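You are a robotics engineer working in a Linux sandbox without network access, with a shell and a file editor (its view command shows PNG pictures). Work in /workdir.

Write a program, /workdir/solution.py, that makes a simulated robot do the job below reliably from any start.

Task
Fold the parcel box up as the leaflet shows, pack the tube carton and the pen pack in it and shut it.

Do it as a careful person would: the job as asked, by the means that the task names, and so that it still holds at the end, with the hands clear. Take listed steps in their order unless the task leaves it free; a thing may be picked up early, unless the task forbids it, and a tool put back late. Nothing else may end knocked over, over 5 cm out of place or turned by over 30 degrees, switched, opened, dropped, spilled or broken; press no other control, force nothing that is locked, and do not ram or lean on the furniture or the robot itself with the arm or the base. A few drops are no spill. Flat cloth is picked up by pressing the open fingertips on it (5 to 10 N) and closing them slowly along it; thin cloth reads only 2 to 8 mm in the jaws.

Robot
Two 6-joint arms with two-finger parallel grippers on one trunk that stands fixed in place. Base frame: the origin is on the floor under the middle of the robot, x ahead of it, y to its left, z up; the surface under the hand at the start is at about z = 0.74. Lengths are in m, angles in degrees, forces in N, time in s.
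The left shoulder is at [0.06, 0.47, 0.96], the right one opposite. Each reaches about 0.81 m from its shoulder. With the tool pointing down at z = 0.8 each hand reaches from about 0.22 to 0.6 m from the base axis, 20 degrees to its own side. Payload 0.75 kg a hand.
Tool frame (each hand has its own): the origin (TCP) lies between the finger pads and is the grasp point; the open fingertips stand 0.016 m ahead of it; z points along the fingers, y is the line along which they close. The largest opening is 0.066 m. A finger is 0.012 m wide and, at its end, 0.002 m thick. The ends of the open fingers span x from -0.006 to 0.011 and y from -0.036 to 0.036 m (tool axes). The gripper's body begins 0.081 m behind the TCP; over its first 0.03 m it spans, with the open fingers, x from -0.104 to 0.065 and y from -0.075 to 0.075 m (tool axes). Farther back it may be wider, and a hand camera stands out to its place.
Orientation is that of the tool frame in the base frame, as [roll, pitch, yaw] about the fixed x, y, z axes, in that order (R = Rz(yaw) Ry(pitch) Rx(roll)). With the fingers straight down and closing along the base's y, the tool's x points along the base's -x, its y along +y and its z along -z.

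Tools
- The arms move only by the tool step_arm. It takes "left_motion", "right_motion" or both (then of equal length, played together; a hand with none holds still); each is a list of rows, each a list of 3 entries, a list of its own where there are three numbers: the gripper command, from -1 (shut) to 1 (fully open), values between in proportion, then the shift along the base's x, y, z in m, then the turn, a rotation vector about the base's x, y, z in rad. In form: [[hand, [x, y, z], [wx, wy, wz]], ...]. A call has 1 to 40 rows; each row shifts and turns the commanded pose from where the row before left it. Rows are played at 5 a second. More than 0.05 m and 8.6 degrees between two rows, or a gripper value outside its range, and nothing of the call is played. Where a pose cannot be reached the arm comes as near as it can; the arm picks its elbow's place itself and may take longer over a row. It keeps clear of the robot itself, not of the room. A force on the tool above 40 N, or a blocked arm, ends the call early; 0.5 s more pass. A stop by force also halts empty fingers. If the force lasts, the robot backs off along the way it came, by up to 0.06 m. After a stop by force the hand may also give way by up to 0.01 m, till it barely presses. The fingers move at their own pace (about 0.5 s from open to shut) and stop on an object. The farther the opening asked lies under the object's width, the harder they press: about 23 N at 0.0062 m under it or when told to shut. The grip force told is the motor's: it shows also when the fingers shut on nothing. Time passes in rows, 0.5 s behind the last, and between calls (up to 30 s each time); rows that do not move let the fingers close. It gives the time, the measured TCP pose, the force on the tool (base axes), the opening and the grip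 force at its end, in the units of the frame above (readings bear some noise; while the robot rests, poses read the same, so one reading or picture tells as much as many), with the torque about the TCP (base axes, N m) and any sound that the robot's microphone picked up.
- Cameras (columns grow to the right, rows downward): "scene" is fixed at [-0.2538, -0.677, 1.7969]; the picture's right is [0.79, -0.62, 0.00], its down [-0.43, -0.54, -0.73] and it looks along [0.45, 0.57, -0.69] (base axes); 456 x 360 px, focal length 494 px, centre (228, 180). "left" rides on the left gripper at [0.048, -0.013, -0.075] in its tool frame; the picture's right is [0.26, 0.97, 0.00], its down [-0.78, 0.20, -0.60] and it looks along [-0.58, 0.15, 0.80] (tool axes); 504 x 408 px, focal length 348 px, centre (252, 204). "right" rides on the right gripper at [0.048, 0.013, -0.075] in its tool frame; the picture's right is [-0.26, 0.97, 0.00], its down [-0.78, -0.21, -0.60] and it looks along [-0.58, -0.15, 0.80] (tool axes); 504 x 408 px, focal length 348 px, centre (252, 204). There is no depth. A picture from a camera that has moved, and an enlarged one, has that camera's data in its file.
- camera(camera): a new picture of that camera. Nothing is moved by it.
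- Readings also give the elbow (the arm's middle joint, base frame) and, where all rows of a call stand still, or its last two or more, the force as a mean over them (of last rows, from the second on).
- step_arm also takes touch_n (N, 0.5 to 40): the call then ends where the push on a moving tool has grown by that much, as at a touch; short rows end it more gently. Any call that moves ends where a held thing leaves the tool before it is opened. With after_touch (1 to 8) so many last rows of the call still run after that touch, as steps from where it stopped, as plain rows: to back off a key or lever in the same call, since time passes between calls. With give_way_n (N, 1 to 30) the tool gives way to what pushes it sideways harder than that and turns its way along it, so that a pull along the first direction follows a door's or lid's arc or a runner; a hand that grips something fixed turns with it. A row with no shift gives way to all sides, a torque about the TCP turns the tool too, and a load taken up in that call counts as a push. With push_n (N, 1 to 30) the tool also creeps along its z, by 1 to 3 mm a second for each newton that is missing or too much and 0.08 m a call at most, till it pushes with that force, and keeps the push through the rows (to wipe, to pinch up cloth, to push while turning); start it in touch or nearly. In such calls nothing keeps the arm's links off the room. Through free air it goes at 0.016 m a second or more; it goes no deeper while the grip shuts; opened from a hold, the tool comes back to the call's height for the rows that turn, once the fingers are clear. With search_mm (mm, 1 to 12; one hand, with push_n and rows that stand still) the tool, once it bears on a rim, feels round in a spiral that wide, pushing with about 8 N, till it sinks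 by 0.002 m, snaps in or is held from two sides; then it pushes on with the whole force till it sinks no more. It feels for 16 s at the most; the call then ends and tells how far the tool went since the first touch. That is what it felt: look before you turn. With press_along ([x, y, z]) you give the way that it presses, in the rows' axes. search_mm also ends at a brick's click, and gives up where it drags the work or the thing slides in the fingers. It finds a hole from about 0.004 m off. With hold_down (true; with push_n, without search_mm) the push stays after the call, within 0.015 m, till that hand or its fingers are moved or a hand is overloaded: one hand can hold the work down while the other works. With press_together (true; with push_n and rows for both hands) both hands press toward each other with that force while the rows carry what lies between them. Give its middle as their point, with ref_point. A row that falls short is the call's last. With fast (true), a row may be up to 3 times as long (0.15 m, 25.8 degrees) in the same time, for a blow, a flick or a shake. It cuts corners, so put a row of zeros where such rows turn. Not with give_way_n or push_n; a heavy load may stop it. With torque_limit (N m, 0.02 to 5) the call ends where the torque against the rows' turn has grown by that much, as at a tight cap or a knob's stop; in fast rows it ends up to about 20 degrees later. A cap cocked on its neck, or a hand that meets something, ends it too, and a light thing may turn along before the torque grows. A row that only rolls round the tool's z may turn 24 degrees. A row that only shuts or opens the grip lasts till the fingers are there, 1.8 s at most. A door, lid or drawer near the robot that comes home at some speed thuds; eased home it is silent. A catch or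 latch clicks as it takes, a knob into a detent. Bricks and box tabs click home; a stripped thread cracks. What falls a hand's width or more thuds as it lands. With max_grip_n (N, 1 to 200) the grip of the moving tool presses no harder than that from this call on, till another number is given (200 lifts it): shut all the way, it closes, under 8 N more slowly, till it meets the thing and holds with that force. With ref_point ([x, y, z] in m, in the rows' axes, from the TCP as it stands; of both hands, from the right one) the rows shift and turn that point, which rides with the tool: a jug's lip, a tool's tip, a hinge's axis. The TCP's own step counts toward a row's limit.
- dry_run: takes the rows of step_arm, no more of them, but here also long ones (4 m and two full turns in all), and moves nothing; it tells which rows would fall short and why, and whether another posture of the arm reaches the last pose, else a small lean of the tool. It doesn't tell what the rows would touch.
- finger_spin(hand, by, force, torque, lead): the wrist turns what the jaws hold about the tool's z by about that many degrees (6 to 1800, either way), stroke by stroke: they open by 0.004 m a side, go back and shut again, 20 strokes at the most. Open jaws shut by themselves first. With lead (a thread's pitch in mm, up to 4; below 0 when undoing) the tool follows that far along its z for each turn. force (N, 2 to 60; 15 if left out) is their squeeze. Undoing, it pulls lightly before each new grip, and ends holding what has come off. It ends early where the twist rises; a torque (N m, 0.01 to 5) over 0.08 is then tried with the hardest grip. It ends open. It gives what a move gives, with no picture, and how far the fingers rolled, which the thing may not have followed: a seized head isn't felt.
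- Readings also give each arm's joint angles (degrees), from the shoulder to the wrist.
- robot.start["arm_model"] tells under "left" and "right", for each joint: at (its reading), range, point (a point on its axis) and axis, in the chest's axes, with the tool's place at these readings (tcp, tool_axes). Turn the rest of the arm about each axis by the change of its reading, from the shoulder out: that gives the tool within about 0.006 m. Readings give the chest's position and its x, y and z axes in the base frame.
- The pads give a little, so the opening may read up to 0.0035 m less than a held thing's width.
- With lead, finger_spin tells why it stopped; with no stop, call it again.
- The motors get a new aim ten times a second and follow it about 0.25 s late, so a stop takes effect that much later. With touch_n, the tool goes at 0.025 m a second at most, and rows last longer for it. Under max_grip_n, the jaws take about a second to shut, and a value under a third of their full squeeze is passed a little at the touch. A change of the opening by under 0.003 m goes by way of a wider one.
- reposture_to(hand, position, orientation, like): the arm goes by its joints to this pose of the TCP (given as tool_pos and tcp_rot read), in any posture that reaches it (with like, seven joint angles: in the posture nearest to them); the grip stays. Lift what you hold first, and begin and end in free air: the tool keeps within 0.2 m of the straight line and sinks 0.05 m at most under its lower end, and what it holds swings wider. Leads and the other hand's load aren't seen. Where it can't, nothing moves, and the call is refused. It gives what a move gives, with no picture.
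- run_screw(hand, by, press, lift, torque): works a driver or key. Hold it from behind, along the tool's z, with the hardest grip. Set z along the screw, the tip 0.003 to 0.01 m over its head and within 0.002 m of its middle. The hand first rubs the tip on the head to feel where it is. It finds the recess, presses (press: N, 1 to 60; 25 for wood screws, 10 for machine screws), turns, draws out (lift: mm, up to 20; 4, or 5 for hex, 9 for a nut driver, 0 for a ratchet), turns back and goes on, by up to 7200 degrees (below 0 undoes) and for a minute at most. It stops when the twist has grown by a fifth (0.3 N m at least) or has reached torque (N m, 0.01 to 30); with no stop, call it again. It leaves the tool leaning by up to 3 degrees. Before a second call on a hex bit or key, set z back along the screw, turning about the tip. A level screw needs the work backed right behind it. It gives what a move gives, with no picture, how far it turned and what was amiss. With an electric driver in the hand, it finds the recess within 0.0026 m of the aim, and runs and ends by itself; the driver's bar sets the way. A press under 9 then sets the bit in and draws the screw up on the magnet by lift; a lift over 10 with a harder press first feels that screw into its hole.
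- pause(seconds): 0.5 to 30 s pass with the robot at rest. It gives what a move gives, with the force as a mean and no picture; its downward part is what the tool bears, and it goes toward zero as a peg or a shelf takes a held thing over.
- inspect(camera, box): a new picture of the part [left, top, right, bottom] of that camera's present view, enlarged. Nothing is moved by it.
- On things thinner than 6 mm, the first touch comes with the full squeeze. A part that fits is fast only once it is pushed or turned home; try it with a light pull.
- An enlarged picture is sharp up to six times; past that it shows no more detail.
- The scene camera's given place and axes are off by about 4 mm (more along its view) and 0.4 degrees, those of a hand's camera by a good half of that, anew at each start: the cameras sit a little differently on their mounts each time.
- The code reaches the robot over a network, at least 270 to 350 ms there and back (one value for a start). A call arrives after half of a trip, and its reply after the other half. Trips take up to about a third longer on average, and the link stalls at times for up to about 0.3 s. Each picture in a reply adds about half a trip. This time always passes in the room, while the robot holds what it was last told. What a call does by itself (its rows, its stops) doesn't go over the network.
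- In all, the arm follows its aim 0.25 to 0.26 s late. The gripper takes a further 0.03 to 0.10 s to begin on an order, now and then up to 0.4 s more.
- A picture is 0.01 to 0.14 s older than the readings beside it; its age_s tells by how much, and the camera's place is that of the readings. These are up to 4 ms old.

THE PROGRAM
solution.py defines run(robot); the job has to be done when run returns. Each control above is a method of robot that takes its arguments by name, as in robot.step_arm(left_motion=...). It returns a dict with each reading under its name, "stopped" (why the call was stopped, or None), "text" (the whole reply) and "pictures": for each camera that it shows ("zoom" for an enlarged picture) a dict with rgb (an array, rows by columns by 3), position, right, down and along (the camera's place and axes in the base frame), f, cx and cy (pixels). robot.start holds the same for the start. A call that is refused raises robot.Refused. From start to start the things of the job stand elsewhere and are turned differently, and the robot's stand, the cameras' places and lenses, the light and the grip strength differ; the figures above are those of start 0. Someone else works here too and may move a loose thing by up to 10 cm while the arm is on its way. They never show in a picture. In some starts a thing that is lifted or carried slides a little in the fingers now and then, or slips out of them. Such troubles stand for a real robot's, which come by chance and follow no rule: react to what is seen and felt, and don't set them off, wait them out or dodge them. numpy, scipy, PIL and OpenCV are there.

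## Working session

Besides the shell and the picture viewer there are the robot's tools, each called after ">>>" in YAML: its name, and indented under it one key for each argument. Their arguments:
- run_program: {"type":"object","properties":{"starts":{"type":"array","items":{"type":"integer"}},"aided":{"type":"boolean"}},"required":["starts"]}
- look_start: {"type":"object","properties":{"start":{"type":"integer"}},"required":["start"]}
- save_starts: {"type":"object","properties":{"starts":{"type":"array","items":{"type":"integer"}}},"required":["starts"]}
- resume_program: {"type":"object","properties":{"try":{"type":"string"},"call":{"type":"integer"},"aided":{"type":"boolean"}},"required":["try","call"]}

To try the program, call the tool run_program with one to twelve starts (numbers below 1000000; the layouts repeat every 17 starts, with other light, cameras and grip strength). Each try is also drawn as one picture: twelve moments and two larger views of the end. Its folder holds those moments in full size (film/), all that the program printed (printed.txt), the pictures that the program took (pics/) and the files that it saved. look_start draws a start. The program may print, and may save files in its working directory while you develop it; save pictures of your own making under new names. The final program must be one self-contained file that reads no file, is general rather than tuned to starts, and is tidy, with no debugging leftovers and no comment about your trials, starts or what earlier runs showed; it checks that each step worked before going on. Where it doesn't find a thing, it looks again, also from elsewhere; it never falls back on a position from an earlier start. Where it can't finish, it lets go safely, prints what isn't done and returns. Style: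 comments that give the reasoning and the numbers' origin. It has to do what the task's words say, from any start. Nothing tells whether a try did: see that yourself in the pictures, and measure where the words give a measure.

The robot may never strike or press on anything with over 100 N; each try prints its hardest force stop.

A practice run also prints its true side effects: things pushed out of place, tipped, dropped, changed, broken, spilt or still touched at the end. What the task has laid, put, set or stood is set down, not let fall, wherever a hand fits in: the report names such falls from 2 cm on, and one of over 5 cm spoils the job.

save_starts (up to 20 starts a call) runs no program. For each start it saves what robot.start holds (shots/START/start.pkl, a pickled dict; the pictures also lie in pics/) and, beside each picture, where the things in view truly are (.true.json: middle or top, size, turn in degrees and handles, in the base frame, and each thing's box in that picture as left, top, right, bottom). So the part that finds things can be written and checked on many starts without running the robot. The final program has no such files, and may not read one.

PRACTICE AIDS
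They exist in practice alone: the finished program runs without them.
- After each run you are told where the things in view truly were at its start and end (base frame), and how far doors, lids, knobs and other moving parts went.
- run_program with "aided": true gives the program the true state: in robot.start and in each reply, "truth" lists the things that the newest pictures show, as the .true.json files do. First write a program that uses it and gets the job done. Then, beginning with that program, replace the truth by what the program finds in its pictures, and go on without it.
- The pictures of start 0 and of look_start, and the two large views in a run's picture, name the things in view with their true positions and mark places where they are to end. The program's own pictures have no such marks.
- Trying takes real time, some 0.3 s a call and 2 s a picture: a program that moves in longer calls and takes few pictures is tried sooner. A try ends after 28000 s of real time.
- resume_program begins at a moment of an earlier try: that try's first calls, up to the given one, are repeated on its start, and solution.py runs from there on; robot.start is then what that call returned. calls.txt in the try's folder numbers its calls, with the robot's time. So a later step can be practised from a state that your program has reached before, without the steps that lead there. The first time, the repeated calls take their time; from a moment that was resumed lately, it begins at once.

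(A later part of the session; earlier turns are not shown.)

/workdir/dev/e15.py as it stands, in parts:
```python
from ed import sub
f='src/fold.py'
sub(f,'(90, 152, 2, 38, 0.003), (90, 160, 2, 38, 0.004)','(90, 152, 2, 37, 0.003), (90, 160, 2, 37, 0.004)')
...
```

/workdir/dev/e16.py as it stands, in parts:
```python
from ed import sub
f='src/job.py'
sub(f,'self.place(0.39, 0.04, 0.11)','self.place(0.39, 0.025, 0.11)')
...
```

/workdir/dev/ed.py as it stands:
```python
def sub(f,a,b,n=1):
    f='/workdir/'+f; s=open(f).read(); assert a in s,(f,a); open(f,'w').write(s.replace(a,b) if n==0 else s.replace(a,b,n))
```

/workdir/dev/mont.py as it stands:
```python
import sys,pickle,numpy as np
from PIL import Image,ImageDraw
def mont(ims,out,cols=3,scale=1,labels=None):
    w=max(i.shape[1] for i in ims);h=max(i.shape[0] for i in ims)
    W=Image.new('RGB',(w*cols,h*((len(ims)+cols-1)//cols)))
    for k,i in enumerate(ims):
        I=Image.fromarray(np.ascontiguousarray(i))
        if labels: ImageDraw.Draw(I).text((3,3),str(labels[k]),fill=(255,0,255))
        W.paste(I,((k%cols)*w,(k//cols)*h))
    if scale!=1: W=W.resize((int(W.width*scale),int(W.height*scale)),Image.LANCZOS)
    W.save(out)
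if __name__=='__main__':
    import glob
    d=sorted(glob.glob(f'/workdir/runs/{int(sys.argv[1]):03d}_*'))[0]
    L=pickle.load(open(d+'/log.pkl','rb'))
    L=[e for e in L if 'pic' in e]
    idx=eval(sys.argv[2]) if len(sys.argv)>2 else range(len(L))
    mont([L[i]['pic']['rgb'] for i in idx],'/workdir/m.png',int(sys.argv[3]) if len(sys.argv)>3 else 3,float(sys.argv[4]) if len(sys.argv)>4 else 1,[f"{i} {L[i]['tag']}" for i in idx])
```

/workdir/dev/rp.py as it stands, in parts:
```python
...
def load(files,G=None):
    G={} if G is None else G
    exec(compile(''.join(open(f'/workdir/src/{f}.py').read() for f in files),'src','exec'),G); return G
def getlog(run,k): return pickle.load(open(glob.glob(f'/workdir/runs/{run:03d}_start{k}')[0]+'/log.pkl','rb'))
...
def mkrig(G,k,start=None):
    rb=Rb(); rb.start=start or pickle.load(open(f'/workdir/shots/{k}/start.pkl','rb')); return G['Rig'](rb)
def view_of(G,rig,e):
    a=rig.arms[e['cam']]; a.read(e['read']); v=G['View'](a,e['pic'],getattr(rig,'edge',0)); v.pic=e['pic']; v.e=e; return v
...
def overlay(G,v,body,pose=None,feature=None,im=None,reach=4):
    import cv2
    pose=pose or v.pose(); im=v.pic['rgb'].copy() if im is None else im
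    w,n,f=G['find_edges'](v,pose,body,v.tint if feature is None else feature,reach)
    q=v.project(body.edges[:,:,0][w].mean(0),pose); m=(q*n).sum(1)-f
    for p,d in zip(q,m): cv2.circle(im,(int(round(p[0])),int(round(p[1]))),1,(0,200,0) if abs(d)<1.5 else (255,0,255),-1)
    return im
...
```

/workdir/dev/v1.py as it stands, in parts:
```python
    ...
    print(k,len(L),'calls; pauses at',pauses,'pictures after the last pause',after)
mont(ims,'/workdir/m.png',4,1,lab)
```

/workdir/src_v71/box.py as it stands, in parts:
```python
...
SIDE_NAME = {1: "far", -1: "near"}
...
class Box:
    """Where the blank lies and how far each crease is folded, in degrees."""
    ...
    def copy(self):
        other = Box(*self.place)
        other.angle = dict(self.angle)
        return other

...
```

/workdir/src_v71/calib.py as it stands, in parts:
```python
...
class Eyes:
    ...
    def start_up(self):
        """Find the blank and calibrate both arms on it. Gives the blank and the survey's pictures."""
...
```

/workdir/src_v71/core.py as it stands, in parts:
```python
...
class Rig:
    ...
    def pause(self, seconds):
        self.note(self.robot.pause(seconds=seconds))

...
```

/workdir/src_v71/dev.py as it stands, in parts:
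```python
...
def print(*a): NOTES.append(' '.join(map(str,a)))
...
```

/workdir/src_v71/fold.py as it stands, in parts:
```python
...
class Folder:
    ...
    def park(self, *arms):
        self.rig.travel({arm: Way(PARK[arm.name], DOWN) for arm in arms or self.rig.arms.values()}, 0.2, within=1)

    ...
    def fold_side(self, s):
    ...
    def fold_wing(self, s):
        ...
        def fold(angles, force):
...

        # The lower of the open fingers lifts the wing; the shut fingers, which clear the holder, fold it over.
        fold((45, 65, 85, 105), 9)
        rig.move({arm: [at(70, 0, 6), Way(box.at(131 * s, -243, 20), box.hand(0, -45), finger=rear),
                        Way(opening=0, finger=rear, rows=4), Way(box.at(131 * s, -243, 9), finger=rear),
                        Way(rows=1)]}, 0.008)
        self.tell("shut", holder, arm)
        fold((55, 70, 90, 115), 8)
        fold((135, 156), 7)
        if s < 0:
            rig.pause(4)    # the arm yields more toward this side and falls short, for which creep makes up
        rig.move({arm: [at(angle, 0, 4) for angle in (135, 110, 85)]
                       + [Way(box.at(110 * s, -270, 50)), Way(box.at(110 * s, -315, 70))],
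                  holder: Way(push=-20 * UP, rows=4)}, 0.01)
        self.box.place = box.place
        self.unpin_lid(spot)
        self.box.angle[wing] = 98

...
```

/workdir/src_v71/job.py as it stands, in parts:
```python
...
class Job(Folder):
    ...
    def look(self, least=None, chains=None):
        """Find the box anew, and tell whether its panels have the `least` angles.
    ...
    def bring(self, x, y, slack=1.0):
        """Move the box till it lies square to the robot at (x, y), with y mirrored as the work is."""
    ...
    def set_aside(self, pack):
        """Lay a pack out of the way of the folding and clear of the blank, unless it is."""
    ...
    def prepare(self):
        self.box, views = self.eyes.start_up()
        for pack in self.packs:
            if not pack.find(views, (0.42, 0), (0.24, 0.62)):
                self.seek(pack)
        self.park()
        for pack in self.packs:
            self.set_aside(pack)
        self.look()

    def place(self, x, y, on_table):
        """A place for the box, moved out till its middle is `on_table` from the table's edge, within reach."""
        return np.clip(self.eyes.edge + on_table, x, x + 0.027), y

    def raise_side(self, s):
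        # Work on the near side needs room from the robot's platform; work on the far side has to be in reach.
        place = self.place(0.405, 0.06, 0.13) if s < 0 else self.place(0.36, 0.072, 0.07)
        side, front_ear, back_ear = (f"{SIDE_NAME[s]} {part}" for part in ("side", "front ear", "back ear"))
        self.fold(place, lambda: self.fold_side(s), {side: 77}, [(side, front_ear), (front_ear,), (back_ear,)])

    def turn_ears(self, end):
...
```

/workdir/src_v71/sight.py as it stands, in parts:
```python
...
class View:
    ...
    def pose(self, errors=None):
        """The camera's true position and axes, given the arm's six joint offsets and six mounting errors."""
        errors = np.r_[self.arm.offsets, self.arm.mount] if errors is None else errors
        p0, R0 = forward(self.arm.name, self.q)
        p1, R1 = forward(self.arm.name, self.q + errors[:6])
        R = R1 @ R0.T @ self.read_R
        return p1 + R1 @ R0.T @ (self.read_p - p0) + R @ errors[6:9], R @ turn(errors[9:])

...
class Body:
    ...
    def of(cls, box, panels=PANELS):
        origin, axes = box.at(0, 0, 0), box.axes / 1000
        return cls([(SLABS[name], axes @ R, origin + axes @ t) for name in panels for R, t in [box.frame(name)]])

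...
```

```bash
cd /workdir; for k in 1020 1037; do echo "#### $k"; grep -E "^==|TROUBLE|calibration|edge|glance|in box" runs/072_start$k/notes.txt | sed -E 's/(FW|WT|IW|BW|LID|FL|FS|FFE|FBE|FaW|NS|NFE|NBE|NW)=[-0-9na]+ //g' | cut -c1-190; done
```

```text
#### 1020
calibration 17 [1.  0.9 1.2 0.5 0.8 0.6 1.4 1.3 1.7 1.5 1.8 1.2 1.1 0.8 1.5 1.1 1. ] [array([-1.6, -0.2,  0.3,  4.5,  2.2, -0.1]), array([ 0.4,  0. , -0.2,  0.3,  1.7,  1.1])]
37 glance pen pack 0.84 [1.6 0.6] true [0.402, -0.307, 0.749] -64.0 err [-5.2  1.6]
40 glance pen pack 0.72 [-1.4 -0.2] true [0.402, -0.307, 0.749] -64.0 err [-6.6  1.4]
51 glance pen pack 0.84 [ 0.8 -3. ] true [0.398, -0.392, 0.749] -180.0 err [-5.2  2.4]
== 55 t=132 finding the things:  @0.346,0.224,96 moved [-0.6  0.1 -0. ] err [-9.7  2.6 -0.1] sh 1.00 {}
edge 0.17500000000000004
== 71 t=164 raising the near side:  @0.414,0.073,90 moved [-1.  14.3 -0.4] err [-10.    1.3  -0.4] sh 0.85 {}
== 80 t=185 raising the near side:  @0.414,0.061,90 moved [ 0.1  3.1 -0.7] err [-8.9  2.1 -0.7] sh 0.91 {}
== 114 t=286 raising the near side: @0.417,0.063,89 moved [ 2.   2.1 -0.3] err [-9.9  2.2  0. ] sh 0.86 {'NS': 83}
== 125 t=312 raising the far side: @0.377,0.069,89 moved [ 7.3 -1.3 -0.7] err [-9.7  1.7  0.3] sh 0.86 {}
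== 159 t=416 raising the far side: @0.373,0.072,92 moved [-3.3  3.1  2. ] err [-9.   1.8 -0.7] sh 0.87 {'FS': 82}
== 170 t=441 turning in the front ears: @0.373,0.022,90 moved [ 3.3  3.3 -0.6] err [-9.7  1.3 -0.6] sh 0.77 {}
== 174 t=448 turning in the front ears: @0.373,0.022,90 moved [ 3.2  3.7 -0.1] err [-9.8  1.7 -0.1] sh 0.85 {}
== 177 t=455 turning in the front ears: @0.373,0.022,90 moved [2.8 3.8 0. ] err [-10.2   1.8   0. ] sh 0.96 {}
== 197 t=522 turning in the front ears: @0.373,0.024,90 moved [-0.1  0.2 -0.3] err [-10.2   0.1  -0.3] sh 0.86 {'FFE': 83, 'NFE': 76}
== 220 t=613 turning in the back ears: @0.372,0.023,90 moved [-0.7 -0.5 -0. ] err [-9.9  0.6 -0.4] sh 0.77 {'FBE': 88, 'NBE': 88}
== 224 t=621 turning in the back ears: @0.372,0.023,90 moved [0.2 0.9 0.4] err [-9.   2.   0.1] sh 0.85 {'FBE': 88, 'NBE': 88}
== 227 t=629 turning in the back ears: @0.372,0.023,90 moved [0.1 1.  0.4] err [-9.2  2.1  0.1] sh 0.95 {'FBE': 88, 'NBE': 88}
== 251 t=691 locking the front wall: @0.370,0.023,91 moved [-2.5 -1.8  0.6] err [-9.7  0.3 -0.3] sh 0.77 {'WT': 52}
== 255 t=700 locking the front wall: @0.370,0.023,91 moved [-1.2 -0.7  0.8] err [-8.3  1.4 -0. ] sh 0.86 {'WT': 53}
== 294 t=785 locking the front wall: @0.368,0.028,91 moved [-4.1  4.4 -0.3] err [-10.5   0.8  -0.3] sh 0.78 {'FW': 89, 'FFE': 82, 'NFE': 76}
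== 298 t=793 locking the front wall: @0.368,0.028,91 moved [-3.6  4.6  0.1] err [-9.9  1.   0.1] sh 0.84 {'FW': 90, 'NFE': 76}
== 301 t=802 locking the front wall: @0.368,0.028,91 moved [-3.6  4.8  0.1] err [-9.9  1.2  0.1] sh 0.90 {'FW': 90, 'NFE': 76}
== 323 t=851 raising the back wall: @0.398,0.068,90 moved [-1.6 -1.7 -0.6] err [-9.6  0.3 -0.6] sh 0.82 {'NFE': 76}
== 327 t=858 raising the back wall: @0.398,0.068,90 moved [-1.5 -1.3 -0.2] err [-9.5  0.7 -0.2] sh 0.94 {'NFE': 76}
== 348 t=917 raising the back wall: @0.402,0.069,90 moved [3.  1.2 0.5] err [-10.5   0.9   0.3] sh 0.80 {'BW': 40, 'NFE': 77}
== 352 t=926 raising the back wall: @0.402,0.069,90 moved [3.  1.3 0.6] err [-10.5   1.    0.4] sh 0.84 {'BW': 40, 'NFE': 77}
== 355 t=935 raising the back wall: @0.402,0.069,90 moved [3.9 2.  0.7] err [-9.6  1.7  0.5] sh 0.90 {'BW': 39, 'NFE': 77}
== 367 t=970 folding the wings and the flap: @0.402,0.069,90 moved [ 0.3 -1.1 -0.1] err [-9.3  0.6  0.4] sh 0.94 {'BW': 6, 'NFE': 77}
== 375 t=993 folding the wings and the flap: @0.413,0.153,90 moved [-2.4 -6.   0.5] err [-10.4   1.    0.5] sh 0.96 {'NFE': 77}
== 401 t=1055 folding the wings and the flap: @0.417,0.152,89 moved [ 4.6 -0.4 -1.3] err [-9.7  1.1  0.2] sh 0.96 {'NFE': 77, 'NW': 92}
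== 411 t=1080 folding the wings and the flap: @0.370,0.158,90 moved [-0.  -1.5  0.3] err [-10.    0.5   0.3] sh 0.97 {'NFE': 77}
== 433 t=1133 folding the wings and the flap: @0.368,0.161,90 moved [-2.5  3.3 -0.1] err [-10.2   0.8   0.2] sh 0.97 {'FaW': 98, 'NFE': 78}
== 448 t=1176 folding the wings and the flap: @0.369,0.162,90 moved [ 0.7  1.3 -0.5] err [-10.5   1.1  -0.3] sh 0.97 {'FL': 65, 'NFE': 78}
== 452 t=1183 folding the wings and the flap: @0.369,0.162,90 moved [ 0.6  1.4 -0.5] err [-10.6   1.2  -0.3] sh 0.96 {'FL': 64, 'NFE': 78}
== 460 t=1203 folding the wings and the flap: @0.407,0.026,90 moved [6.4 1.9 0.8] err [-10.6   0.9   0.8] sh 0.70 {'NFE': 78}
== 464 t=1211 folding the wings and the flap: @0.407,0.026,90 moved [6.6 2.  0.6] err [-10.4   1.    0.6] sh 0.75 {'NFE': 78}
== 467 t=1217 folding the wings and the flap: @0.407,0.026,90 moved [7.2 3.1 0.5] err [-9.8  2.1  0.5] sh 0.90 {'NFE': 78}
== 481 t=1262 folding the wings and the flap: @0.410,0.028,91 moved [2.2 0.1 0.4] err [-10.5   0.2  -0.1] sh 0.78 {'BW': 40, 'NFE': 78}
== 485 t=1271 folding the wings and the flap: @0.410,0.028,91 moved [2.3 0.1 0.4] err [-10.5   0.2  -0. ] sh 0.80 {'BW': 41, 'NFE': 79}
== 488 t=1279 folding the wings and the flap: @0.410,0.028,91 moved [4.  1.7 0.5] err [-8.7  1.8 -0. ] sh 0.90 {'BW': 38, 'NFE': 79}
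== 497 t=1299 packing: @0.402,0.024,91 moved [ 1.4 -1.1  0.6] err [-10.6  -0.1  -0.4] sh 0.77 {'NFE': 79}
== 501 t=1306 packing: @0.402,0.024,91 moved [ 1.2 -1.   0.8] err [-10.8   0.   -0.2] sh 0.81 {'NFE': 79}
== 504 t=1312 packing: @0.402,0.024,91 moved [3.3 0.3 0.8] err [-8.7  1.3 -0.2] sh 0.90 {'NFE': 79}
508 glance pen pack 0.86 [0. 0.] true [0.398, -0.392, 0.749] -180.0 err [-5.2  2.4]
511 glance pen pack 0.65 [ 47.  -33.8] true [0.447, -0.426, 0.749] -178.0 err [-7.2  2.6]
513 glance pen pack 0.86 [3. 0.] true [0.447, -0.426, 0.749] -178.0 err [-4.2  2.6]
517 glance pen pack 0.71 [0. 0.] true [0.447, -0.426, 0.749] -178.0 err [-4.2  2.6]
== 537 t=1374 packing: @0.402,0.024,91 moved [-1.9 -1.2 -0.1] err [-10.6   0.1  -0.4] sh 0.75 {'NFE': 79}
== 541 t=1381 packing: @0.402,0.024,91 moved [-1.9 -1.1 -0.1] err [-10.7   0.2  -0.3] sh 0.78 {'NFE': 79}
== 544 t=1387 packing: @0.402,0.024,91 moved [ 0.2  0.1 -0.1] err [-8.6  1.4 -0.3] sh 0.89 {'NFE': 79}
544 in box 0.83 [ 69.  -73.   69.2 -72.8] [-22.4 -23.2 -62.4 -63.2] @0.402,0.024,-269
548 glance tube carton 0.92 [ 0.8 -0.8] true [0.379, 0.504, 0.749] 63.0 err [-8.4  1.4]
553 glance tube carton 0.84 [0. 0.] true [0.379, 0.504, 0.749] 63.0 err [-8.4  1.4]
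== 570 t=1439 packing: @0.402,0.024,91 moved [-2.1 -1.4 -0.1] err [-10.6  -0.   -0.4] sh 0.76 {'NFE': 80}
== 574 t=1447 packing: @0.402,0.024,91 moved [-2.3 -1.3  0.1] err [-10.8   0.1  -0.3] sh 0.79 {'NFE': 80}
== 577 t=1452 packing: @0.402,0.024,91 moved [-0.2 -0.2  0.1] err [-8.8  1.2 -0.2] sh 0.86 {'NFE': 80}
577 in box 0.92 [-40.4  44.6 -39.7  45.3] [-7.4 -8.5 47.6 46.5] @0.402,0.024,-269
== 613 t=1553 shutting the lid: @0.405,0.027,90 moved [ 3.4  2.9 -1.1] err [-8.4  1.1 -0.3] sh 0.82 {'BW': 88, 'LID': 90, 'FL': 44, 'NFE': 80}
== 617 t=1562 shutting the lid: @0.405,0.027,90 moved [ 2.6  4.1 -0.8] err [-9.2  2.3 -0. ] sh 0.77 {'BW': 86, 'LID': 91, 'FL': 107, 'NFE': 80}
== 620 t=1570 shutting the lid: @0.405,0.027,90 moved [ 2.2  3.9 -1. ] err [-9.6  2.1 -0.2] sh 0.90 {'BW': 87, 'LID': 98, 'FL': 96, 'NFE': 80}
#### 1037
calibration 17 [0.8 0.8 1.5 0.4 0.8 0.7 1.6 1.5 1.4 1.5 1.9 1.  1.2 0.8 1.6 1.  1. ] [array([-1.6, -0.1,  0.3,  4.5,  2.2, -0.2]), array([ 0.4, -0. , -0.1,  0.4,  1.7,  1.3])]
35 glance pen pack 0.82 [1.4 0.8] true [0.402, -0.307, 0.749] -64.0 err [-6.2  1.8]
39 glance pen pack 0.71 [0. 0.] true [0.402, -0.307, 0.749] -64.0 err [-6.2  1.8]
50 glance pen pack 0.82 [ 1.6 -1.6] true [0.399, -0.392, 0.749] 180.0 err [-4.4  2.5]
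== 54 t=128 finding the things:  @0.346,0.224,96 moved [-0.5  0.  -0.1] err [-9.1  2.3 -0.2] sh 1.00 {}
edge 0.17500000000000004
== 70 t=160 raising the near side:  @0.416,0.070,89 moved [ 1.7 11.8 -0.9] err [-9.3  1.8  0.1] sh 0.86 {}
== 79 t=181 raising the near side:  @0.414,0.060,89 moved [ 0.1  1.1 -0.9] err [-8.9  1.1  0.1] sh 0.87 {}
== 113 t=280 raising the near side: @0.416,0.060,89 moved [ 1.3  0.9 -0.1] err [-9.6  2.  -0.1] sh 0.91 {'NS': 86}
== 124 t=304 raising the far side: @0.376,0.070,89 moved [ 7.2 -0.8 -0.7] err [-8.8  1.2  0.3] sh 0.97 {}
== 160 t=409 raising the far side: @0.373,0.073,91 moved [-2.4  3.3  1.4] err [-8.3  1.5 -0.4] sh 0.89 {'FS': 82}
== 171 t=433 turning in the front ears: @0.373,0.023,89 moved [ 3.5  4.6 -0.9] err [-9.5  1.6  0.1] sh 0.78 {}
== 175 t=441 turning in the front ears: @0.373,0.023,89 moved [ 4.7  4.9 -0.7] err [-8.3  1.9  0.3] sh 0.83 {}
== 178 t=447 turning in the front ears: @0.373,0.023,89 moved [ 4.2  5.  -0.5] err [-8.8  2.   0.5] sh 0.96 {}
== 200 t=516 turning in the front ears: @0.371,0.026,89 moved [-3.2  1.1 -0.6] err [-10.    0.1  -0.1] sh 0.72 {'FFE': 83, 'NFE': 76}
== 204 t=525 turning in the front ears: @0.371,0.026,89 moved [-2.8  2.3 -0.1] err [-9.5  1.3  0.5] sh 0.81 {'FFE': 82, 'NFE': 76}
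== 207 t=532 turning in the front ears: @0.371,0.026,89 moved [-2.5  2.3 -0.1] err [-9.3  1.4  0.4] sh 0.94 {'FFE': 81, 'NFE': 80}
== 226 t=614 turning in the back ears: @0.371,0.024,89 moved [-1.  -3.3 -0.2] err [-10.3   0.1   0.2] sh 0.77 {'FBE': 92, 'NBE': 96}
== 230 t=622 turning in the back ears: @0.371,0.024,89 moved [-0.1 -1.7  0.3] err [-9.4  1.7  0.7] sh 0.84 {'FBE': 88, 'NBE': 88}
== 233 t=629 turning in the back ears: @0.371,0.024,89 moved [-0.2 -1.5  0.2] err [-9.4  1.8  0.6] sh 0.95 {'FBE': 88, 'NBE': 88}
== 256 t=690 locking the front wall: @0.371,0.026,90 moved [0.2 1.1 0.6] err [-9.2  1.   0.3] sh 0.73 {'WT': 57}
== 260 t=697 locking the front wall: @0.371,0.026,90 moved [1.3 1.3 0.2] err [-8.2  1.2 -0.2] sh 0.76 {'WT': 55}
== 263 t=704 locking the front wall: @0.371,0.026,90 moved [0.6 1.4 0.4] err [-8.8  1.2 -0. ] sh 0.92 {'WT': 55}
== 305 t=790 locking the front wall: @0.367,0.030,90 moved [-4.5  3.1 -0.6] err [-9.3  0.3 -0.6] sh 0.78 {'FW': 90, 'FFE': 81, 'NFE': 80}
== 309 t=799 locking the front wall: @0.367,0.030,90 moved [-4.4  3.2 -0.1] err [-9.2  0.4 -0.2] sh 0.80 {'FW': 88, 'FFE': 82, 'NFE': 81}
== 312 t=807 locking the front wall: @0.367,0.030,90 moved [-3.8  3.9 -0.2] err [-8.6  1.1 -0.2] sh 0.87 {'FW': 89, 'FFE': 81, 'NFE': 81}
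== 332 t=852 raising the back wall: @0.397,0.063,90 moved [-2.2 -6.2 -0.4] err [-9.2  0.8 -0.4] sh 0.81 {'FFE': 82, 'NFE': 81}
== 336 t=860 raising the back wall: @0.397,0.063,90 moved [-2.2 -6.1 -0. ] err [-9.2  0.9 -0. ] sh 0.89 {'FFE': 82, 'NFE': 81}
== 359 t=920 raising the back wall: @0.403,0.066,91 moved [4.9 3.1 1.1] err [-10.3   1.    0. ] sh 0.71 {'BW': 40, 'NFE': 81}
== 363 t=929 raising the back wall: @0.403,0.066,91 moved [5.  3.1 1.2] err [-10.2   1.    0.2] sh 0.77 {'BW': 39, 'NFE': 82}
== 366 t=938 raising the back wall: @0.403,0.066,91 moved [6.  3.5 1.3] err [-9.2  1.3  0.2] sh 0.90 {'BW': 39, 'NFE': 82}
== 378 t=973 folding the wings and the flap: @0.403,0.066,91 moved [ 0.5 -1.1 -0.1] err [-8.7  0.2  0.1] sh 0.83 {'BW': 6, 'NFE': 82}
== 382 t=983 folding the wings and the flap: @0.403,0.066,91 moved [-0.6 -0.8  0.2] err [-9.8  0.5  0.4] sh 0.85 {'BW': 5, 'NFE': 82}
== 390 t=1006 folding the wings and the flap: @0.412,0.156,90 moved [-2.2 -3.2 -0.3] err [-9.2  0.8 -0.3] sh 0.98 {}
== 414 t=1064 folding the wings and the flap: @0.414,0.157,89 moved [ 1.6  1.4 -0.7] err [-9.8  0.5 -0. ] sh 0.99 {'NFE': 83, 'NW': 91}
== 424 t=1088 folding the wings and the flap: @0.370,0.158,91 moved [ 0.4 -0.4  0.6] err [-9.6  1.6 -0.4] sh 0.98 {}
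== 445 t=1139 folding the wings and the flap: @0.371,0.158,91 moved [ 0.2 -0.3 -0.1] err [-9.9  1.3 -0.5] sh 0.98 {'FaW': 98}
== 459 t=1180 folding the wings and the flap: @0.372,0.158,90 moved [ 0.8  0.5 -0.4] err [-10.1   1.8   0.1] sh 0.99 {'FL': 65}
== 463 t=1187 folding the wings and the flap: @0.372,0.158,90 moved [ 0.7  0.5 -0.4] err [-10.2   1.7   0.1] sh 0.98 {'FL': 65}
== 473 t=1210 folding the wings and the flap: @0.403,0.025,90 moved [2.5 0.5 0.3] err [-10.5   0.5   0.3] sh 0.69 {}
== 477 t=1217 folding the wings and the flap: @0.403,0.025,90 moved [2.8 0.4 0.3] err [-10.2   0.4   0.3] sh 0.75 {}
== 480 t=1223 folding the wings and the flap: @0.403,0.025,90 moved [4.  0.9 0. ] err [-9.   0.9  0. ] sh 0.94 {}
== 494 t=1268 folding the wings and the flap: @0.407,0.025,90 moved [ 2.4 -0.3  0.4] err [-10.7   0.6   0.4] sh 0.74 {'BW': 42}
== 498 t=1276 folding the wings and the flap: @0.407,0.025,90 moved [ 2.4 -0.3  0.5] err [-10.6   0.6   0.5] sh 0.81 {'BW': 40}
== 501 t=1284 folding the wings and the flap: @0.407,0.025,90 moved [4.9 1.  0.3] err [-8.1  2.   0.4] sh 0.95 {'BW': 39}
== 511 t=1305 packing: @0.402,0.024,91 moved [ 2.2 -0.8  0.8] err [-9.8  0.2 -0.2] sh 0.73 {}
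== 515 t=1312 packing: @0.402,0.024,91 moved [ 2.  -0.8  0.8] err [-10.    0.2  -0.2] sh 0.79 {}
== 518 t=1318 packing: @0.402,0.024,91 moved [4.4 0.5 0.8] err [-7.6  1.5 -0.2] sh 0.94 {}
522 glance pen pack 0.85 [ 0.  -0.6] true [0.399, -0.392, 0.749] 180.0 err [-4.4  1.9]
525 glance pen pack 0.71 [-0.8  0. ] true [0.399, -0.392, 0.749] 180.0 err [-5.2  1.9]
== 545 t=1369 packing: @0.402,0.024,91 moved [-2.7 -1.   0.1] err [-10.2   0.5  -0.1] sh 0.76 {}
== 549 t=1376 packing: @0.402,0.024,91 moved [-2.2 -1.2  0.1] err [-9.8  0.3 -0.1] sh 0.78 {}
== 552 t=1382 packing: @0.402,0.024,91 moved [-0.   0.2  0.1] err [-7.6  1.7 -0.1] sh 0.93 {}
552 in box 0.81 [ 69.5 -72.5  69.6 -72.4] [-23.4 -23.7 -63.4 -63.7] @0.402,0.024,-269
556 glance tube carton 0.93 [ 0.8 -0.8] true [0.379, 0.504, 0.749] 63.0 err [-7.8  0.6]
561 glance tube carton 0.37 [0. 0.] true [0.361, 0.566, 0.749] 61.0 err [ 10.2 -61.4]
563 glance tube carton 0.34 [0. 0.] true [0.361, 0.566, 0.749] 61.0 err [ 10.2 -61.4]
576 glance tube carton 0.92 [0.8 0. ] true [0.361, 0.566, 0.749] 61.0 err [-7.6  1.8]
579 glance tube carton 0.83 [0.8 0. ] true [0.361, 0.566, 0.749] 61.0 err [-6.8  1.8]
== 596 t=1471 packing: @0.402,0.026,91 moved [-2.8  0.4  0.1] err [-10.4   0.1  -0.1] sh 0.73 {}
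== 600 t=1478 packing: @0.402,0.026,91 moved [-2.4  0.4  0. ] err [-10.    0.2  -0.1] sh 0.80 {}
== 603 t=1484 packing: @0.402,0.026,91 moved [-0.   1.6  0. ] err [-7.7  1.4 -0.1] sh 0.95 {}
603 in box 0.92 [-38.3  46.7 -38.4  46.6] [-5.  -4.9 50.  50.1] @0.402,0.026,-269
== 637 t=1580 shutting the lid: @0.409,0.030,90 moved [ 7.5  3.  -0.9] err [-7.2  0.4  0. ] sh 0.82 {'BW': 88, 'LID': 89, 'FL': 108}
== 641 t=1589 shutting the lid: @0.409,0.030,90 moved [ 7.2  4.7 -0.6] err [-7.5  2.1  0.3] sh 0.71 {'BW': 86, 'LID': 93}
== 644 t=1597 shutting the lid: @0.409,0.030,90 moved [ 6.4  4.  -0.6] err [-8.3  1.4  0.3] sh 0.87 {'BW': 86, 'LID': 106}
```

```bash
cd /workdir; for d in runs/072_start*; do echo "$d looks=$(grep -c '^==' $d/notes.txt) minshare=$(grep -oE 'sh [0-9.]+' $d/notes.txt | sort | head -3 | tr '\n' ' ') trouble=$(grep -c TROUBLE $d/notes.txt) $(grep ^edge $d/notes.txt | cut -c1-10)"; done; grep TROUBLE runs/072_start*/notes.txt | cut -c1-250; cat dev/rp.py
```

```text
runs/072_start1020 looks=48 minshare=sh 0.70 sh 0.75 sh 0.75  trouble=0 edge 0.175
runs/072_start1032 looks=27 minshare=sh 0.87 sh 0.88 sh 0.89  trouble=0 edge 0.205
runs/072_start1033 looks=24 minshare=sh 0.87 sh 0.90 sh 0.91  trouble=0 edge 0.260
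runs/072_start1034 looks=25 minshare=sh 0.87 sh 0.94 sh 0.96  trouble=0 edge 0.207
runs/072_start1035 looks=26 minshare=sh 0.92 sh 0.95 sh 0.96  trouble=0 edge 0.210
runs/072_start1036 looks=24 minshare=sh 0.97 sh 0.98 sh 0.98  trouble=0 edge 0.205
runs/072_start1037 looks=52 minshare=sh 0.69 sh 0.71 sh 0.71  trouble=0 edge 0.175
runs/072_start1041 looks=28 minshare=sh 0.89 sh 0.92 sh 0.93  trouble=0 edge 0.190
runs/072_start1046 looks=27 minshare=sh 0.87 sh 0.87 sh 0.88  trouble=0 edge 0.302
runs/072_start1048 looks=27 minshare=sh 0.89 sh 0.90 sh 0.93  trouble=0 edge 0.195
runs/072_start1052 looks=26 minshare=sh 0.94 sh 0.95 sh 0.95  trouble=0 edge 0.207
runs/072_start1053 looks=26 minshare=sh 0.97 sh 0.97 sh 0.98  trouble=0 edge 0.205
"""replay helpers: load src files and a run's log"""
import sys,pickle,glob,numpy as np,time
sys.path.insert(0,'/workdir/dev')
from mont import mont
def load(files,G=None):
    G={} if G is None else G
    exec(compile(''.join(open(f'/workdir/src/{f}.py').read() for f in files),'src','exec'),G); return G
def getlog(run,k): return pickle.load(open(glob.glob(f'/workdir/runs/{run:03d}_start{k}')[0]+'/log.pkl','rb'))
class Rb: pass
def mkrig(G,k,start=None):
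    rb=Rb(); rb.start=start or pickle.load(open(f'/workdir/shots/{k}/start.pkl','rb')); return G['Rig'](rb)
def view_of(G,rig,e):
    a=rig.arms[e['cam']]; a.read(e['read']); v=G['View'](a,e['pic'],getattr(rig,'edge',0)); v.pic=e['pic']; v.e=e; return v
def known(L):
    K={}
    for e in L:
        for t in e['truth'] or []: K[t['name']]=t
    return K
def overlay(G,v,body,pose=None,feature=None,im=None,reach=4):
    import cv2
    pose=pose or v.pose(); im=v.pic['rgb'].copy() if im is None else im
    w,n,f=G['find_edges'](v,pose,body,v.tint if feature is None else feature,reach)
    q=v.project(body.edges[:,:,0][w].mean(0),pose); m=(q*n).sum(1)-f
    for p,d in zip(q,m): cv2.circle(im,(int(round(p[0])),int(round(p[1]))),1,(0,200,0) if abs(d)<1.5 else (255,0,255),-1)
    return im
def calibrated(G,k,run=63):
    L=getlog(run,k); rig=mkrig(G,k); C,pl=pickle.load(open('/workdir/cal63.pkl','rb'))[k]
    for n,a in rig.arms.items(): a.offsets,a.mount,a.grey=C[n]
    return L,rig,[view_of(G,rig,e) for e in L if 'pic' in e],pl
```

```bash
cd /workdir/dev; cat > o1.py <<'EOF'
"""overlay of a look: python3 o1.py RUN START n,n,..  (n = call number of the look's last picture)"""
from rp import *
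G=load(['core','box','sight','calib','fold','job','dev']); Box=G['Box']
run,k=int(sys.argv[1]),int(sys.argv[2]); L=getlog(run,k); rig=mkrig(G,k%17); ims=[];lab=[]
for n in map(int,sys.argv[3].split(',')):
    i=next(i for i,e in enumerate(L) if e.get('n')==n); lk=L[i+1]; assert lk['call']=='look'
    for nm,c in lk['cal'].items(): rig.arms[nm].offsets,rig.arms[nm].mount,rig.arms[nm].grey=c
    rig.edge=lk['edge']; b=Box(*lk['fit'][0]); b.angle=lk['fit'][1]
    for e in L[i-1:i+1]:
        v=view_of(G,rig,e); ims.append(overlay(G,v,G['Body'].of(b))); lab.append(e['n'])
        if len(sys.argv)>4: ims.append(np.uint8(np.clip(np.nan_to_num(v.tint,nan=-1)*100+100,0,255))[...,None].repeat(3,2)); lab.append('tint')
mont(ims,'/workdir/m.png',2 if len(ims)<5 else 4,1.5 if len(ims)<5 else 0.9,lab)
EOF
python3 o1.py 72 1037 473 t
```

```text
(no output)
```

View /workdir/m.png

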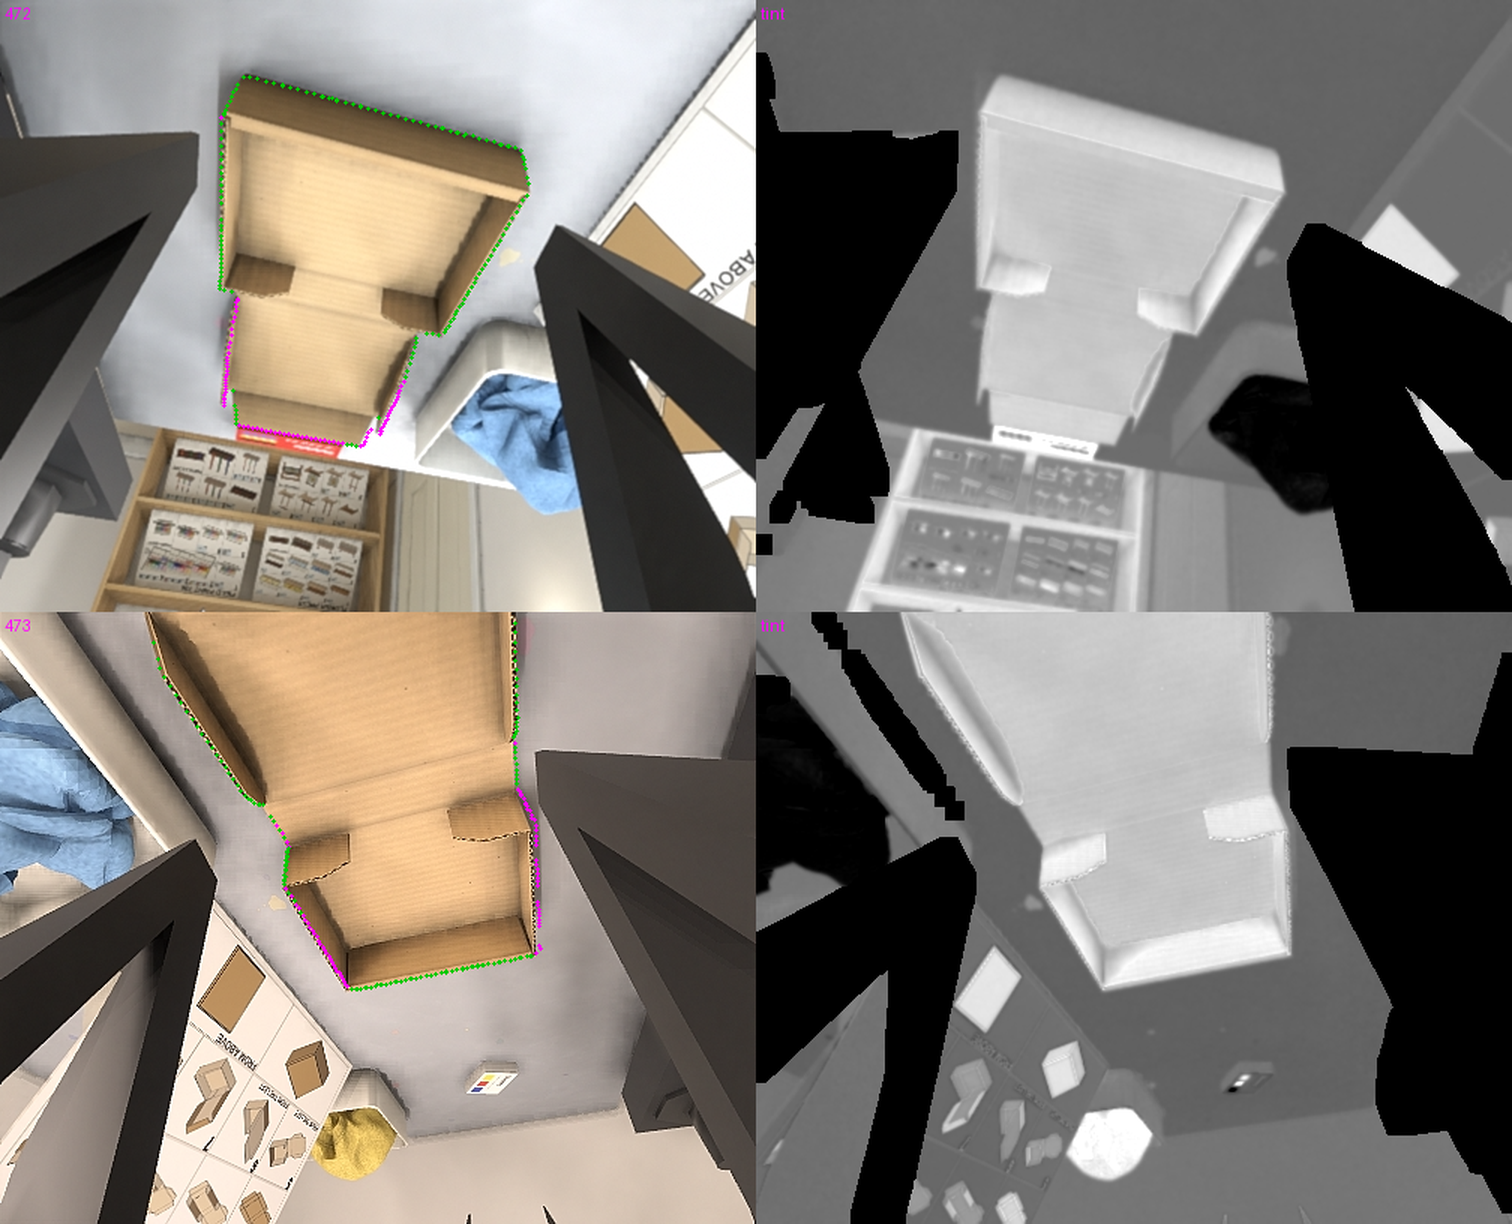

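```bash
cd /workdir/dev; cat > o2.py <<'EOF'
"""per-camera error of the box's place in the looks: python3 o2.py RUN.."""
from rp import *
G=load(['core','box','sight','calib','fold','job','dev']); Box=G['Box']
np.set_printoptions(precision=1,suppress=True,linewidth=220,sign=' ')
rows=[]
for run in map(int,sys.argv[1:]):
  for d in sorted(glob.glob(f'/workdir/runs/{run:03d}_start*')):
    k=int(d.split('start')[-1]); L=getlog(run,k); rig=mkrig(G,k%17); E={'left':[],'right':[]}; first=None; sh=[]
    idx=[i for i,e in enumerate(L) if e['call']=='look']
    p0=L[idx[0]]['true'][0]
    for i in [i for i in idx if L[i]['tag'].startswith(('turning','locking','raising the far'))][:8]:
        lk=L[i]
        for nm,c in lk['cal'].items(): rig.arms[nm].offsets,rig.arms[nm].mount,rig.arms[nm].grey=c
        rig.edge=lk['edge']; b=Box(*lk['fit'][0]); b.angle={n:(a if np.isfinite(a) else lk['fit'][1][n]) for n,a in lk['true'][1].items()}
        for e in L[i-2:i]:
            v=view_of(G,rig,e); pose=v.pose()
            def model(x):
                o=b.copy(); o.place=b.place+x; return G['Body'].of(o),[pose]
            f=G['Fit']([v],[v.tint],model,np.array([.008,.008,.04]),(10,6,4,3))
            E[e['cam']].append((b.place+f.x-lk['true'][0])*[1e3,1e3,57.3])
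    l,r=np.median(E['left'],0),np.median(E['right'],0)
    rows.append((k%17,k,f"start {p0[0]:.3f} {p0[1]:6.3f} {np.degrees(p0[2]):5.0f}  left {l} right {r}  diff {l-r}  offs {np.degrees(lk['cal']['left'][0])} {np.degrees(lk['cal']['right'][0])}"))
for r in sorted(rows): print(*r)
EOF
python3 o2.py 69 70 72
```

```text
0 51 start 0.346  0.224    96  left [-9.   2.9 -0.1] right [-6.9  3.4 -0.1]  diff [-2.  -0.5  0. ]  offs [-1.6 -0.1  0.3  4.5  2.2 -0.3] [ 0.4 -0.  -0.2  0.3  1.7  1.2]
0 51 start 0.346  0.224    96  left [-9.2  2.4  0.1] right [-7.1  3.1  0. ]  diff [-2.1 -0.6  0. ]  offs [-1.6 -0.1  0.3  4.5  2.2 -0.2] [ 0.4 -0.  -0.2  0.3  1.7  1.2]
0 1020 start 0.346  0.224    96  left [-10.3   1.7  -0.4] right [-7.9  2.2 -0.3]  diff [-2.4 -0.5 -0.1]  offs [-1.6 -0.2  0.3  4.5  2.2 -0.1] [ 0.4  0.  -0.2  0.3  1.7  1.1]
0 1037 start 0.346  0.224    96  left [-9.5  1.3  0.1] right [-7.6  1.8  0.2]  diff [-1.9 -0.5 -0. ]  offs [-1.6 -0.1  0.3  4.5  2.2 -0.2] [ 0.4 -0.  -0.1  0.4  1.7  1.3]
1 35 start 0.424  0.027    82  left [ 0.1 -0.6 -0. ] right [-0.   0.9 -0. ]  diff [ 0.1 -1.5  0. ]  offs [-0.4  0.1 -0.   1.3 -0.4  0.8] [ 0.2  0.   0.  -0.4 -0.9  0.1]
2 36 start 0.446  0.064    81  left [-1.3 -1.8 -0.3] right [-2.8 -2.2 -0.2]  diff [ 1.5  0.3 -0.1]  offs [-1.9  0.1  0.1  4.1 -0.7 -3.8] [-0.9 -0.1  0.2  1.8  1.5  1. ]
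3 37 start 0.365  0.232    84  left [-1.9  0.5  0.1] right [-0.3  0.   0.1]  diff [-1.6  0.5  0. ]  offs [ 0.8  0.  -0.1 -1.7  1.2  0.2] [ 1.9  0.3 -0.1 -4.6 -1.5 -2.6]
4 38 start 0.370  0.096    57  left [ 2.   0.8 -0.2] right [ 1.6  0.8 -0.2]  diff [ 0.4 -0.1 -0. ]  offs [ 0.1  0.2 -0.3 -0.5 -0.5  2.8] [-0.9  0.2 -0.2  1.6  0.3 -0.3]
4 38 start 0.370  0.096    57  left [ 2.1  0.9  0.1] right [ 1.8  0.8  0.1]  diff [ 0.4  0.1  0.1]  offs [ 0.1  0.2 -0.3 -0.5 -0.5  2.8] [-0.9  0.2 -0.3  1.6  0.3 -0.3]
4 1041 start 0.370  0.096    57  left [ 2.   0.6 -0. ] right [ 1.6  0.   0.1]  diff [ 0.4  0.5 -0.1]  offs [ 0.1  0.2 -0.2 -0.4 -0.5  2.7] [-0.8  0.1 -0.2  1.6  0.3 -0.3]
5 39 start 0.440  0.086    68  left [-3.6 -1.9 -0.6] right [-3.2 -1.2 -0.7]  diff [-0.4 -0.7  0. ]  offs [-1.6 -0.1  0.3  2.8 -1.  -2.4] [-0.3  0.1 -0.2 -0.4  2.6  0.4]
6 40 start 0.431  0.041    68  left [ 4.3 -2.3 -0.3] right [ 4.6 -2.7 -0.3]  diff [-0.3  0.4 -0. ]  offs [-0.6  0.4 -0.6 -0.  -1.3  3.9] [ 0.8  0.1  0.  -3.3 -0.7  2.4]
7 41 start 0.325  0.047   112  left [ 7.6 -1.5 -0.5] right [ 7.6 -5.6 -0.5]  diff [ 0.1  4.   0. ]  offs [ 0.3  0.  -0.1 -2.7 -3.  -3.3] [-1.8 -0.  -0.3  2.7  0.8 -0.4]
8 42 start 0.444  0.202    72  left [ 4.2 -0.3 -0.5] right [ 5.9 -0.7 -0.3]  diff [-1.7  0.4 -0.1]  offs [-1.5  0.2 -0.2  2.8 -1.9 -1.4] [ 0.6  0.2 -0.4 -1.9 -0.7  2.3]
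9 43 start 0.454  0.127    80  left [-3.2  2.7 -0.1] right [-3.5  2.1  0. ]  diff [ 0.3  0.5 -0.1]  offs [ 0.6  0.   0.1 -0.8  1.7 -0. ] [ 0.1  0.3 -0.8  0.9  1.6  2.3]
9 1046 start 0.454  0.127    80  left [-3.3  2.   0.3] right [-3.8  1.4  0.4]  diff [ 0.5  0.6 -0.1]  offs [ 0.5  0.   0.  -0.8  1.7 -0. ] [ 0.1  0.3 -0.7  0.9  1.5  2.3]
10 44 start 0.289  0.129    88  left [-1.8 -2.4  0.1] right [-1.8 -1.2  0.1]  diff [-0.  -1.2 -0. ]  offs [-0.2  0.1 -0.1 -0.6  0.2 -0.2] [ 0.4 -0.   0.3 -1.5  0.3  1.2]
10 44 start 0.289  0.129    88  left [-1.9 -2.4 -0.3] right [-1.5 -1.4 -0.2]  diff [-0.3 -0.9 -0.1]  offs [-0.2  0.1 -0.1 -0.7  0.2 -0.1] [ 0.4  0.   0.3 -1.5  0.3  1.2]
11 45 start 0.365  0.142    58  left [ 2.3 -2.6 -0.4] right [ 1.5 -2.4 -0.4]  diff [ 0.8 -0.2 -0. ]  offs [ 0.2 -0.1  0.1 -1.7 -1.7 -0.1] [-0.3 -0.  -0.1 -0.6  0.8 -2.2]
11 1048 start 0.365  0.142    58  left [ 2.4 -4.5 -0.7] right [ 2.  -3.6 -0.7]  diff [ 0.4 -0.9 -0. ]  offs [-0.  -0.   0.  -1.8 -1.7 -0. ] [-0.2 -0.1  0.  -0.5  0.8 -2. ]
12 46 start 0.403  0.109    58  left [-1.7 -3.1 -0.4] right [-1.4 -4.7 -0.6]  diff [-0.3  1.6  0.2]  offs [ 0.7  0.  -0.3 -3.6 -0.1 -1. ] [-0.7  0.1  0.1 -0.4  1.7  0.7]
12 1032 start 0.403  0.109    58  left [-1.2 -1.1 -0.3] right [-2.  -6.2 -0.4]  diff [ 0.7  5.   0.1]  offs [ 0.7  0.  -0.3 -3.6 -0.1 -0.9] [-0.7  0.1  0.2 -0.4  1.6  0.9]
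13 47 start 0.415  0.093    80  left [ 2.8 -2.6 -0.5] right [ 1.6 -3.1 -0.4]  diff [ 1.2  0.5 -0.1]  offs [ 0.1  0.  -0.  -1.3 -1.3  0.9] [-0.8 -0.1  0.   1.2  0.1  4.3]
13 1033 start 0.415  0.093    80  left [ 4.2 -2.3 -0.5] right [ 4.1 -1.1 -0.5]  diff [ 0.1 -1.2 -0. ]  offs [ 0.1  0.1 -0.1 -1.3 -1.2  0.7] [-0.7  0.1 -0.1  1.2  0.1  4.3]
14 31 start 0.446  0.071    83  left [-0.4  2.2  0.5] right [-0.7  3.6  0.5]  diff [ 0.3 -1.4 -0. ]  offs [ 0.7 -0.4  0.9 -0.1 -0.1 -0.7] [-0.   0.2 -0.5  1.5 -0.1  1.5]
14 48 start 0.446  0.071    83  left [-0.   1.7  0.2] right [-0.3  4.3  0.2]  diff [ 0.2 -2.6 -0. ]  offs [ 0.7 -0.3  0.8 -0.1 -0.  -0.6] [-0.1  0.3 -0.7  1.4 -0.   1.4]
14 48 start 0.446  0.071    83  left [-0.2  1.7  0.5] right [-0.6  4.1  0.5]  diff [ 0.4 -2.4 -0. ]  offs [ 0.7 -0.3  0.8 -0.1 -0.1 -0.6] [-0.1  0.3 -0.6  1.4 -0.   1.4]
14 1034 start 0.446  0.071    83  left [ 1.1  0.2  0.5] right [ 0.6  2.1  0.7]  diff [ 0.5 -1.9 -0.1]  offs [ 0.6 -0.4  0.9 -0.1 -0.1 -0.7] [ 0.1  0.3 -0.6  1.4 -0.   1.6]
15 49 start 0.410 -0.076   -60  left [ 4.7 -2.1 -0.5] right [ 4.1 -2.1 -0.5]  diff [ 0.6 -0.   0. ]  offs [-0.6  0.2 -0.4  1.2 -1.7  2.3] [-1.2 -0.2  0.3  2.8 -1.3  4.8]
15 49 start 0.410 -0.076   -60  left [ 4.9 -2.1 -0.3] right [ 4.3 -3.1 -0.3]  diff [ 0.6  0.9  0. ]  offs [-0.6  0.3 -0.4  1.2 -1.7  2.3] [-1.2 -0.2  0.3  2.8 -1.3  4.8]
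15 1035 start 0.410 -0.077   -60  left [ 4.7 -0.9 -0.5] right [ 4.8 -1.5 -0.5]  diff [-0.2  0.6 -0. ]  offs [-0.7  0.2 -0.4  1.1 -1.7  2.5] [-1.1 -0.3  0.4  2.7 -1.4  5.1]
15 1052 start 0.410 -0.077   -60  left [ 4.1 -1.1 -0.5] right [ 3.3 -1.4 -0.4]  diff [ 0.8  0.3 -0.1]  offs [-0.5  0.2 -0.4  1.1 -1.7  2.4] [-1.2 -0.3  0.3  2.8 -1.3  4.8]
16 50 start 0.444 -0.094   -96  left [ 0.2  0.1  0.4] right [ 0.1 -1.9  0.4]  diff [ 0.  2.  0.]  offs [-0.   0.1 -0.1  0.6  0.5  0.9] [ 1.  -0.   0.  -1.6 -1.  -4.2]
16 50 start 0.444 -0.094   -96  left [ 0.7 -0.4  0. ] right [ 0.3 -1.9  0.1]  diff [ 0.4  1.5 -0. ]  offs [-0.   0.1 -0.1  0.6  0.4  0.9] [ 1.  -0.  -0.  -1.6 -1.  -4.2]
16 1036 start 0.444 -0.094   -96  left [ 0.5 -1.   0.1] right [-0.3 -2.5  0.2]  diff [ 0.7  1.5 -0. ]  offs [-0.   0.1 -0.   0.6  0.5  0.9] [ 1.  -0.  -0.  -1.5 -1.  -4.2]
16 1053 start 0.444 -0.094   -96  left [ 2.   0.6  0.3] right [ 1.4 -0.8  0.4]  diff [ 0.6  1.4 -0.1]  offs [-0.1  0.1 -0.1  0.7  0.4  0.8] [ 1.1  0.  -0.  -1.6 -1.  -4.2]
```

```bash
cd /workdir; cat > dev/ed73.py <<'EOF'
from ed import sub
F,J='src/fold.py','src/job.py'
sub(J,'''            self.set_aside(pack)
        self.look()
''','''            self.set_aside(pack)
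        self.look()
        calibrated_at = self.box.place[:2].copy()
        self.bring(*self.side_place(-1))
        # The arms agree to 1 mm where they were calibrated, and only to 2 mm at 15 cm from there.
        if np.linalg.norm(self.box.place[:2] - calibrated_at) > 0.1:
            self.box, _ = self.eyes.start_up()
            self.park()
            self.look()
''')
sub(J,'''    def raise_side(self, s):
        # Work on the near side needs room from the robot's platform; work on the far side has to be in reach.
        place = self.place(0.405, 0.06, 0.13) if s < 0 else self.place(0.36, 0.072, 0.07)
        side, front_ear, back_ear = (f"{SIDE_NAME[s]} {part}" for part in ("side", "front ear", "back ear"))
        self.fold(place, lambda: self.fold_side(s), {side: 77}, [(side, front_ear), (front_ear,), (back_ear,)])
''','''    def side_place(self, s):
        """Work on the near side needs room from the robot's platform; work on the far side has to be in reach."""
        return self.place(0.405, 0.06, 0.13) if s < 0 else self.place(0.36, 0.072, 0.07)

    def raise_side(self, s):
        side, front_ear, back_ear = (f"{SIDE_NAME[s]} {part}" for part in ("side", "front ear", "back ear"))
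        self.fold(self.side_place(s), lambda: self.fold_side(s), {side: 77},
                  [(side, front_ear), (front_ear,), (back_ear,)])
''')
sub(F,'''        fold((135, 156), 7)
        if s < 0:
            rig.pause(4)    # the arm yields more toward this side and falls short, for which creep makes up
''','''        # The arm yields more on the near side and falls short there, for which a farther aim and creep make up.
        fold((135, 151 if s > 0 else 156), 7)
        if s < 0:
            rig.pause(4)
''')
sub(F,'self.box.angle[wing] = 98','self.box.angle[wing] = 95')
EOF
cd dev; python3 ed73.py; cd ..; python3 mkfinal.py; ./mk2.sh core box sight calib fold job dev x1; cd dev; timeout 500 python3 t.py "[(0.346,0.224,96,0.175,0,0,0)]" q 2>&1 | tail -3; cd ..; python3 -c "print([(k,k%17) for k in (1054,1071,1040,1057,1045,1062,1047,1044,1043,1069,1049,1039)])"
```

```text
never used: [] set()
1890 lines
0.346 0.224 96 0.175 0 0 0
[(1054, 0), (1071, 0), (1040, 3), (1057, 3), (1045, 8), (1062, 8), (1047, 10), (1044, 7), (1043, 6), (1069, 15), (1049, 12), (1039, 2)]
```

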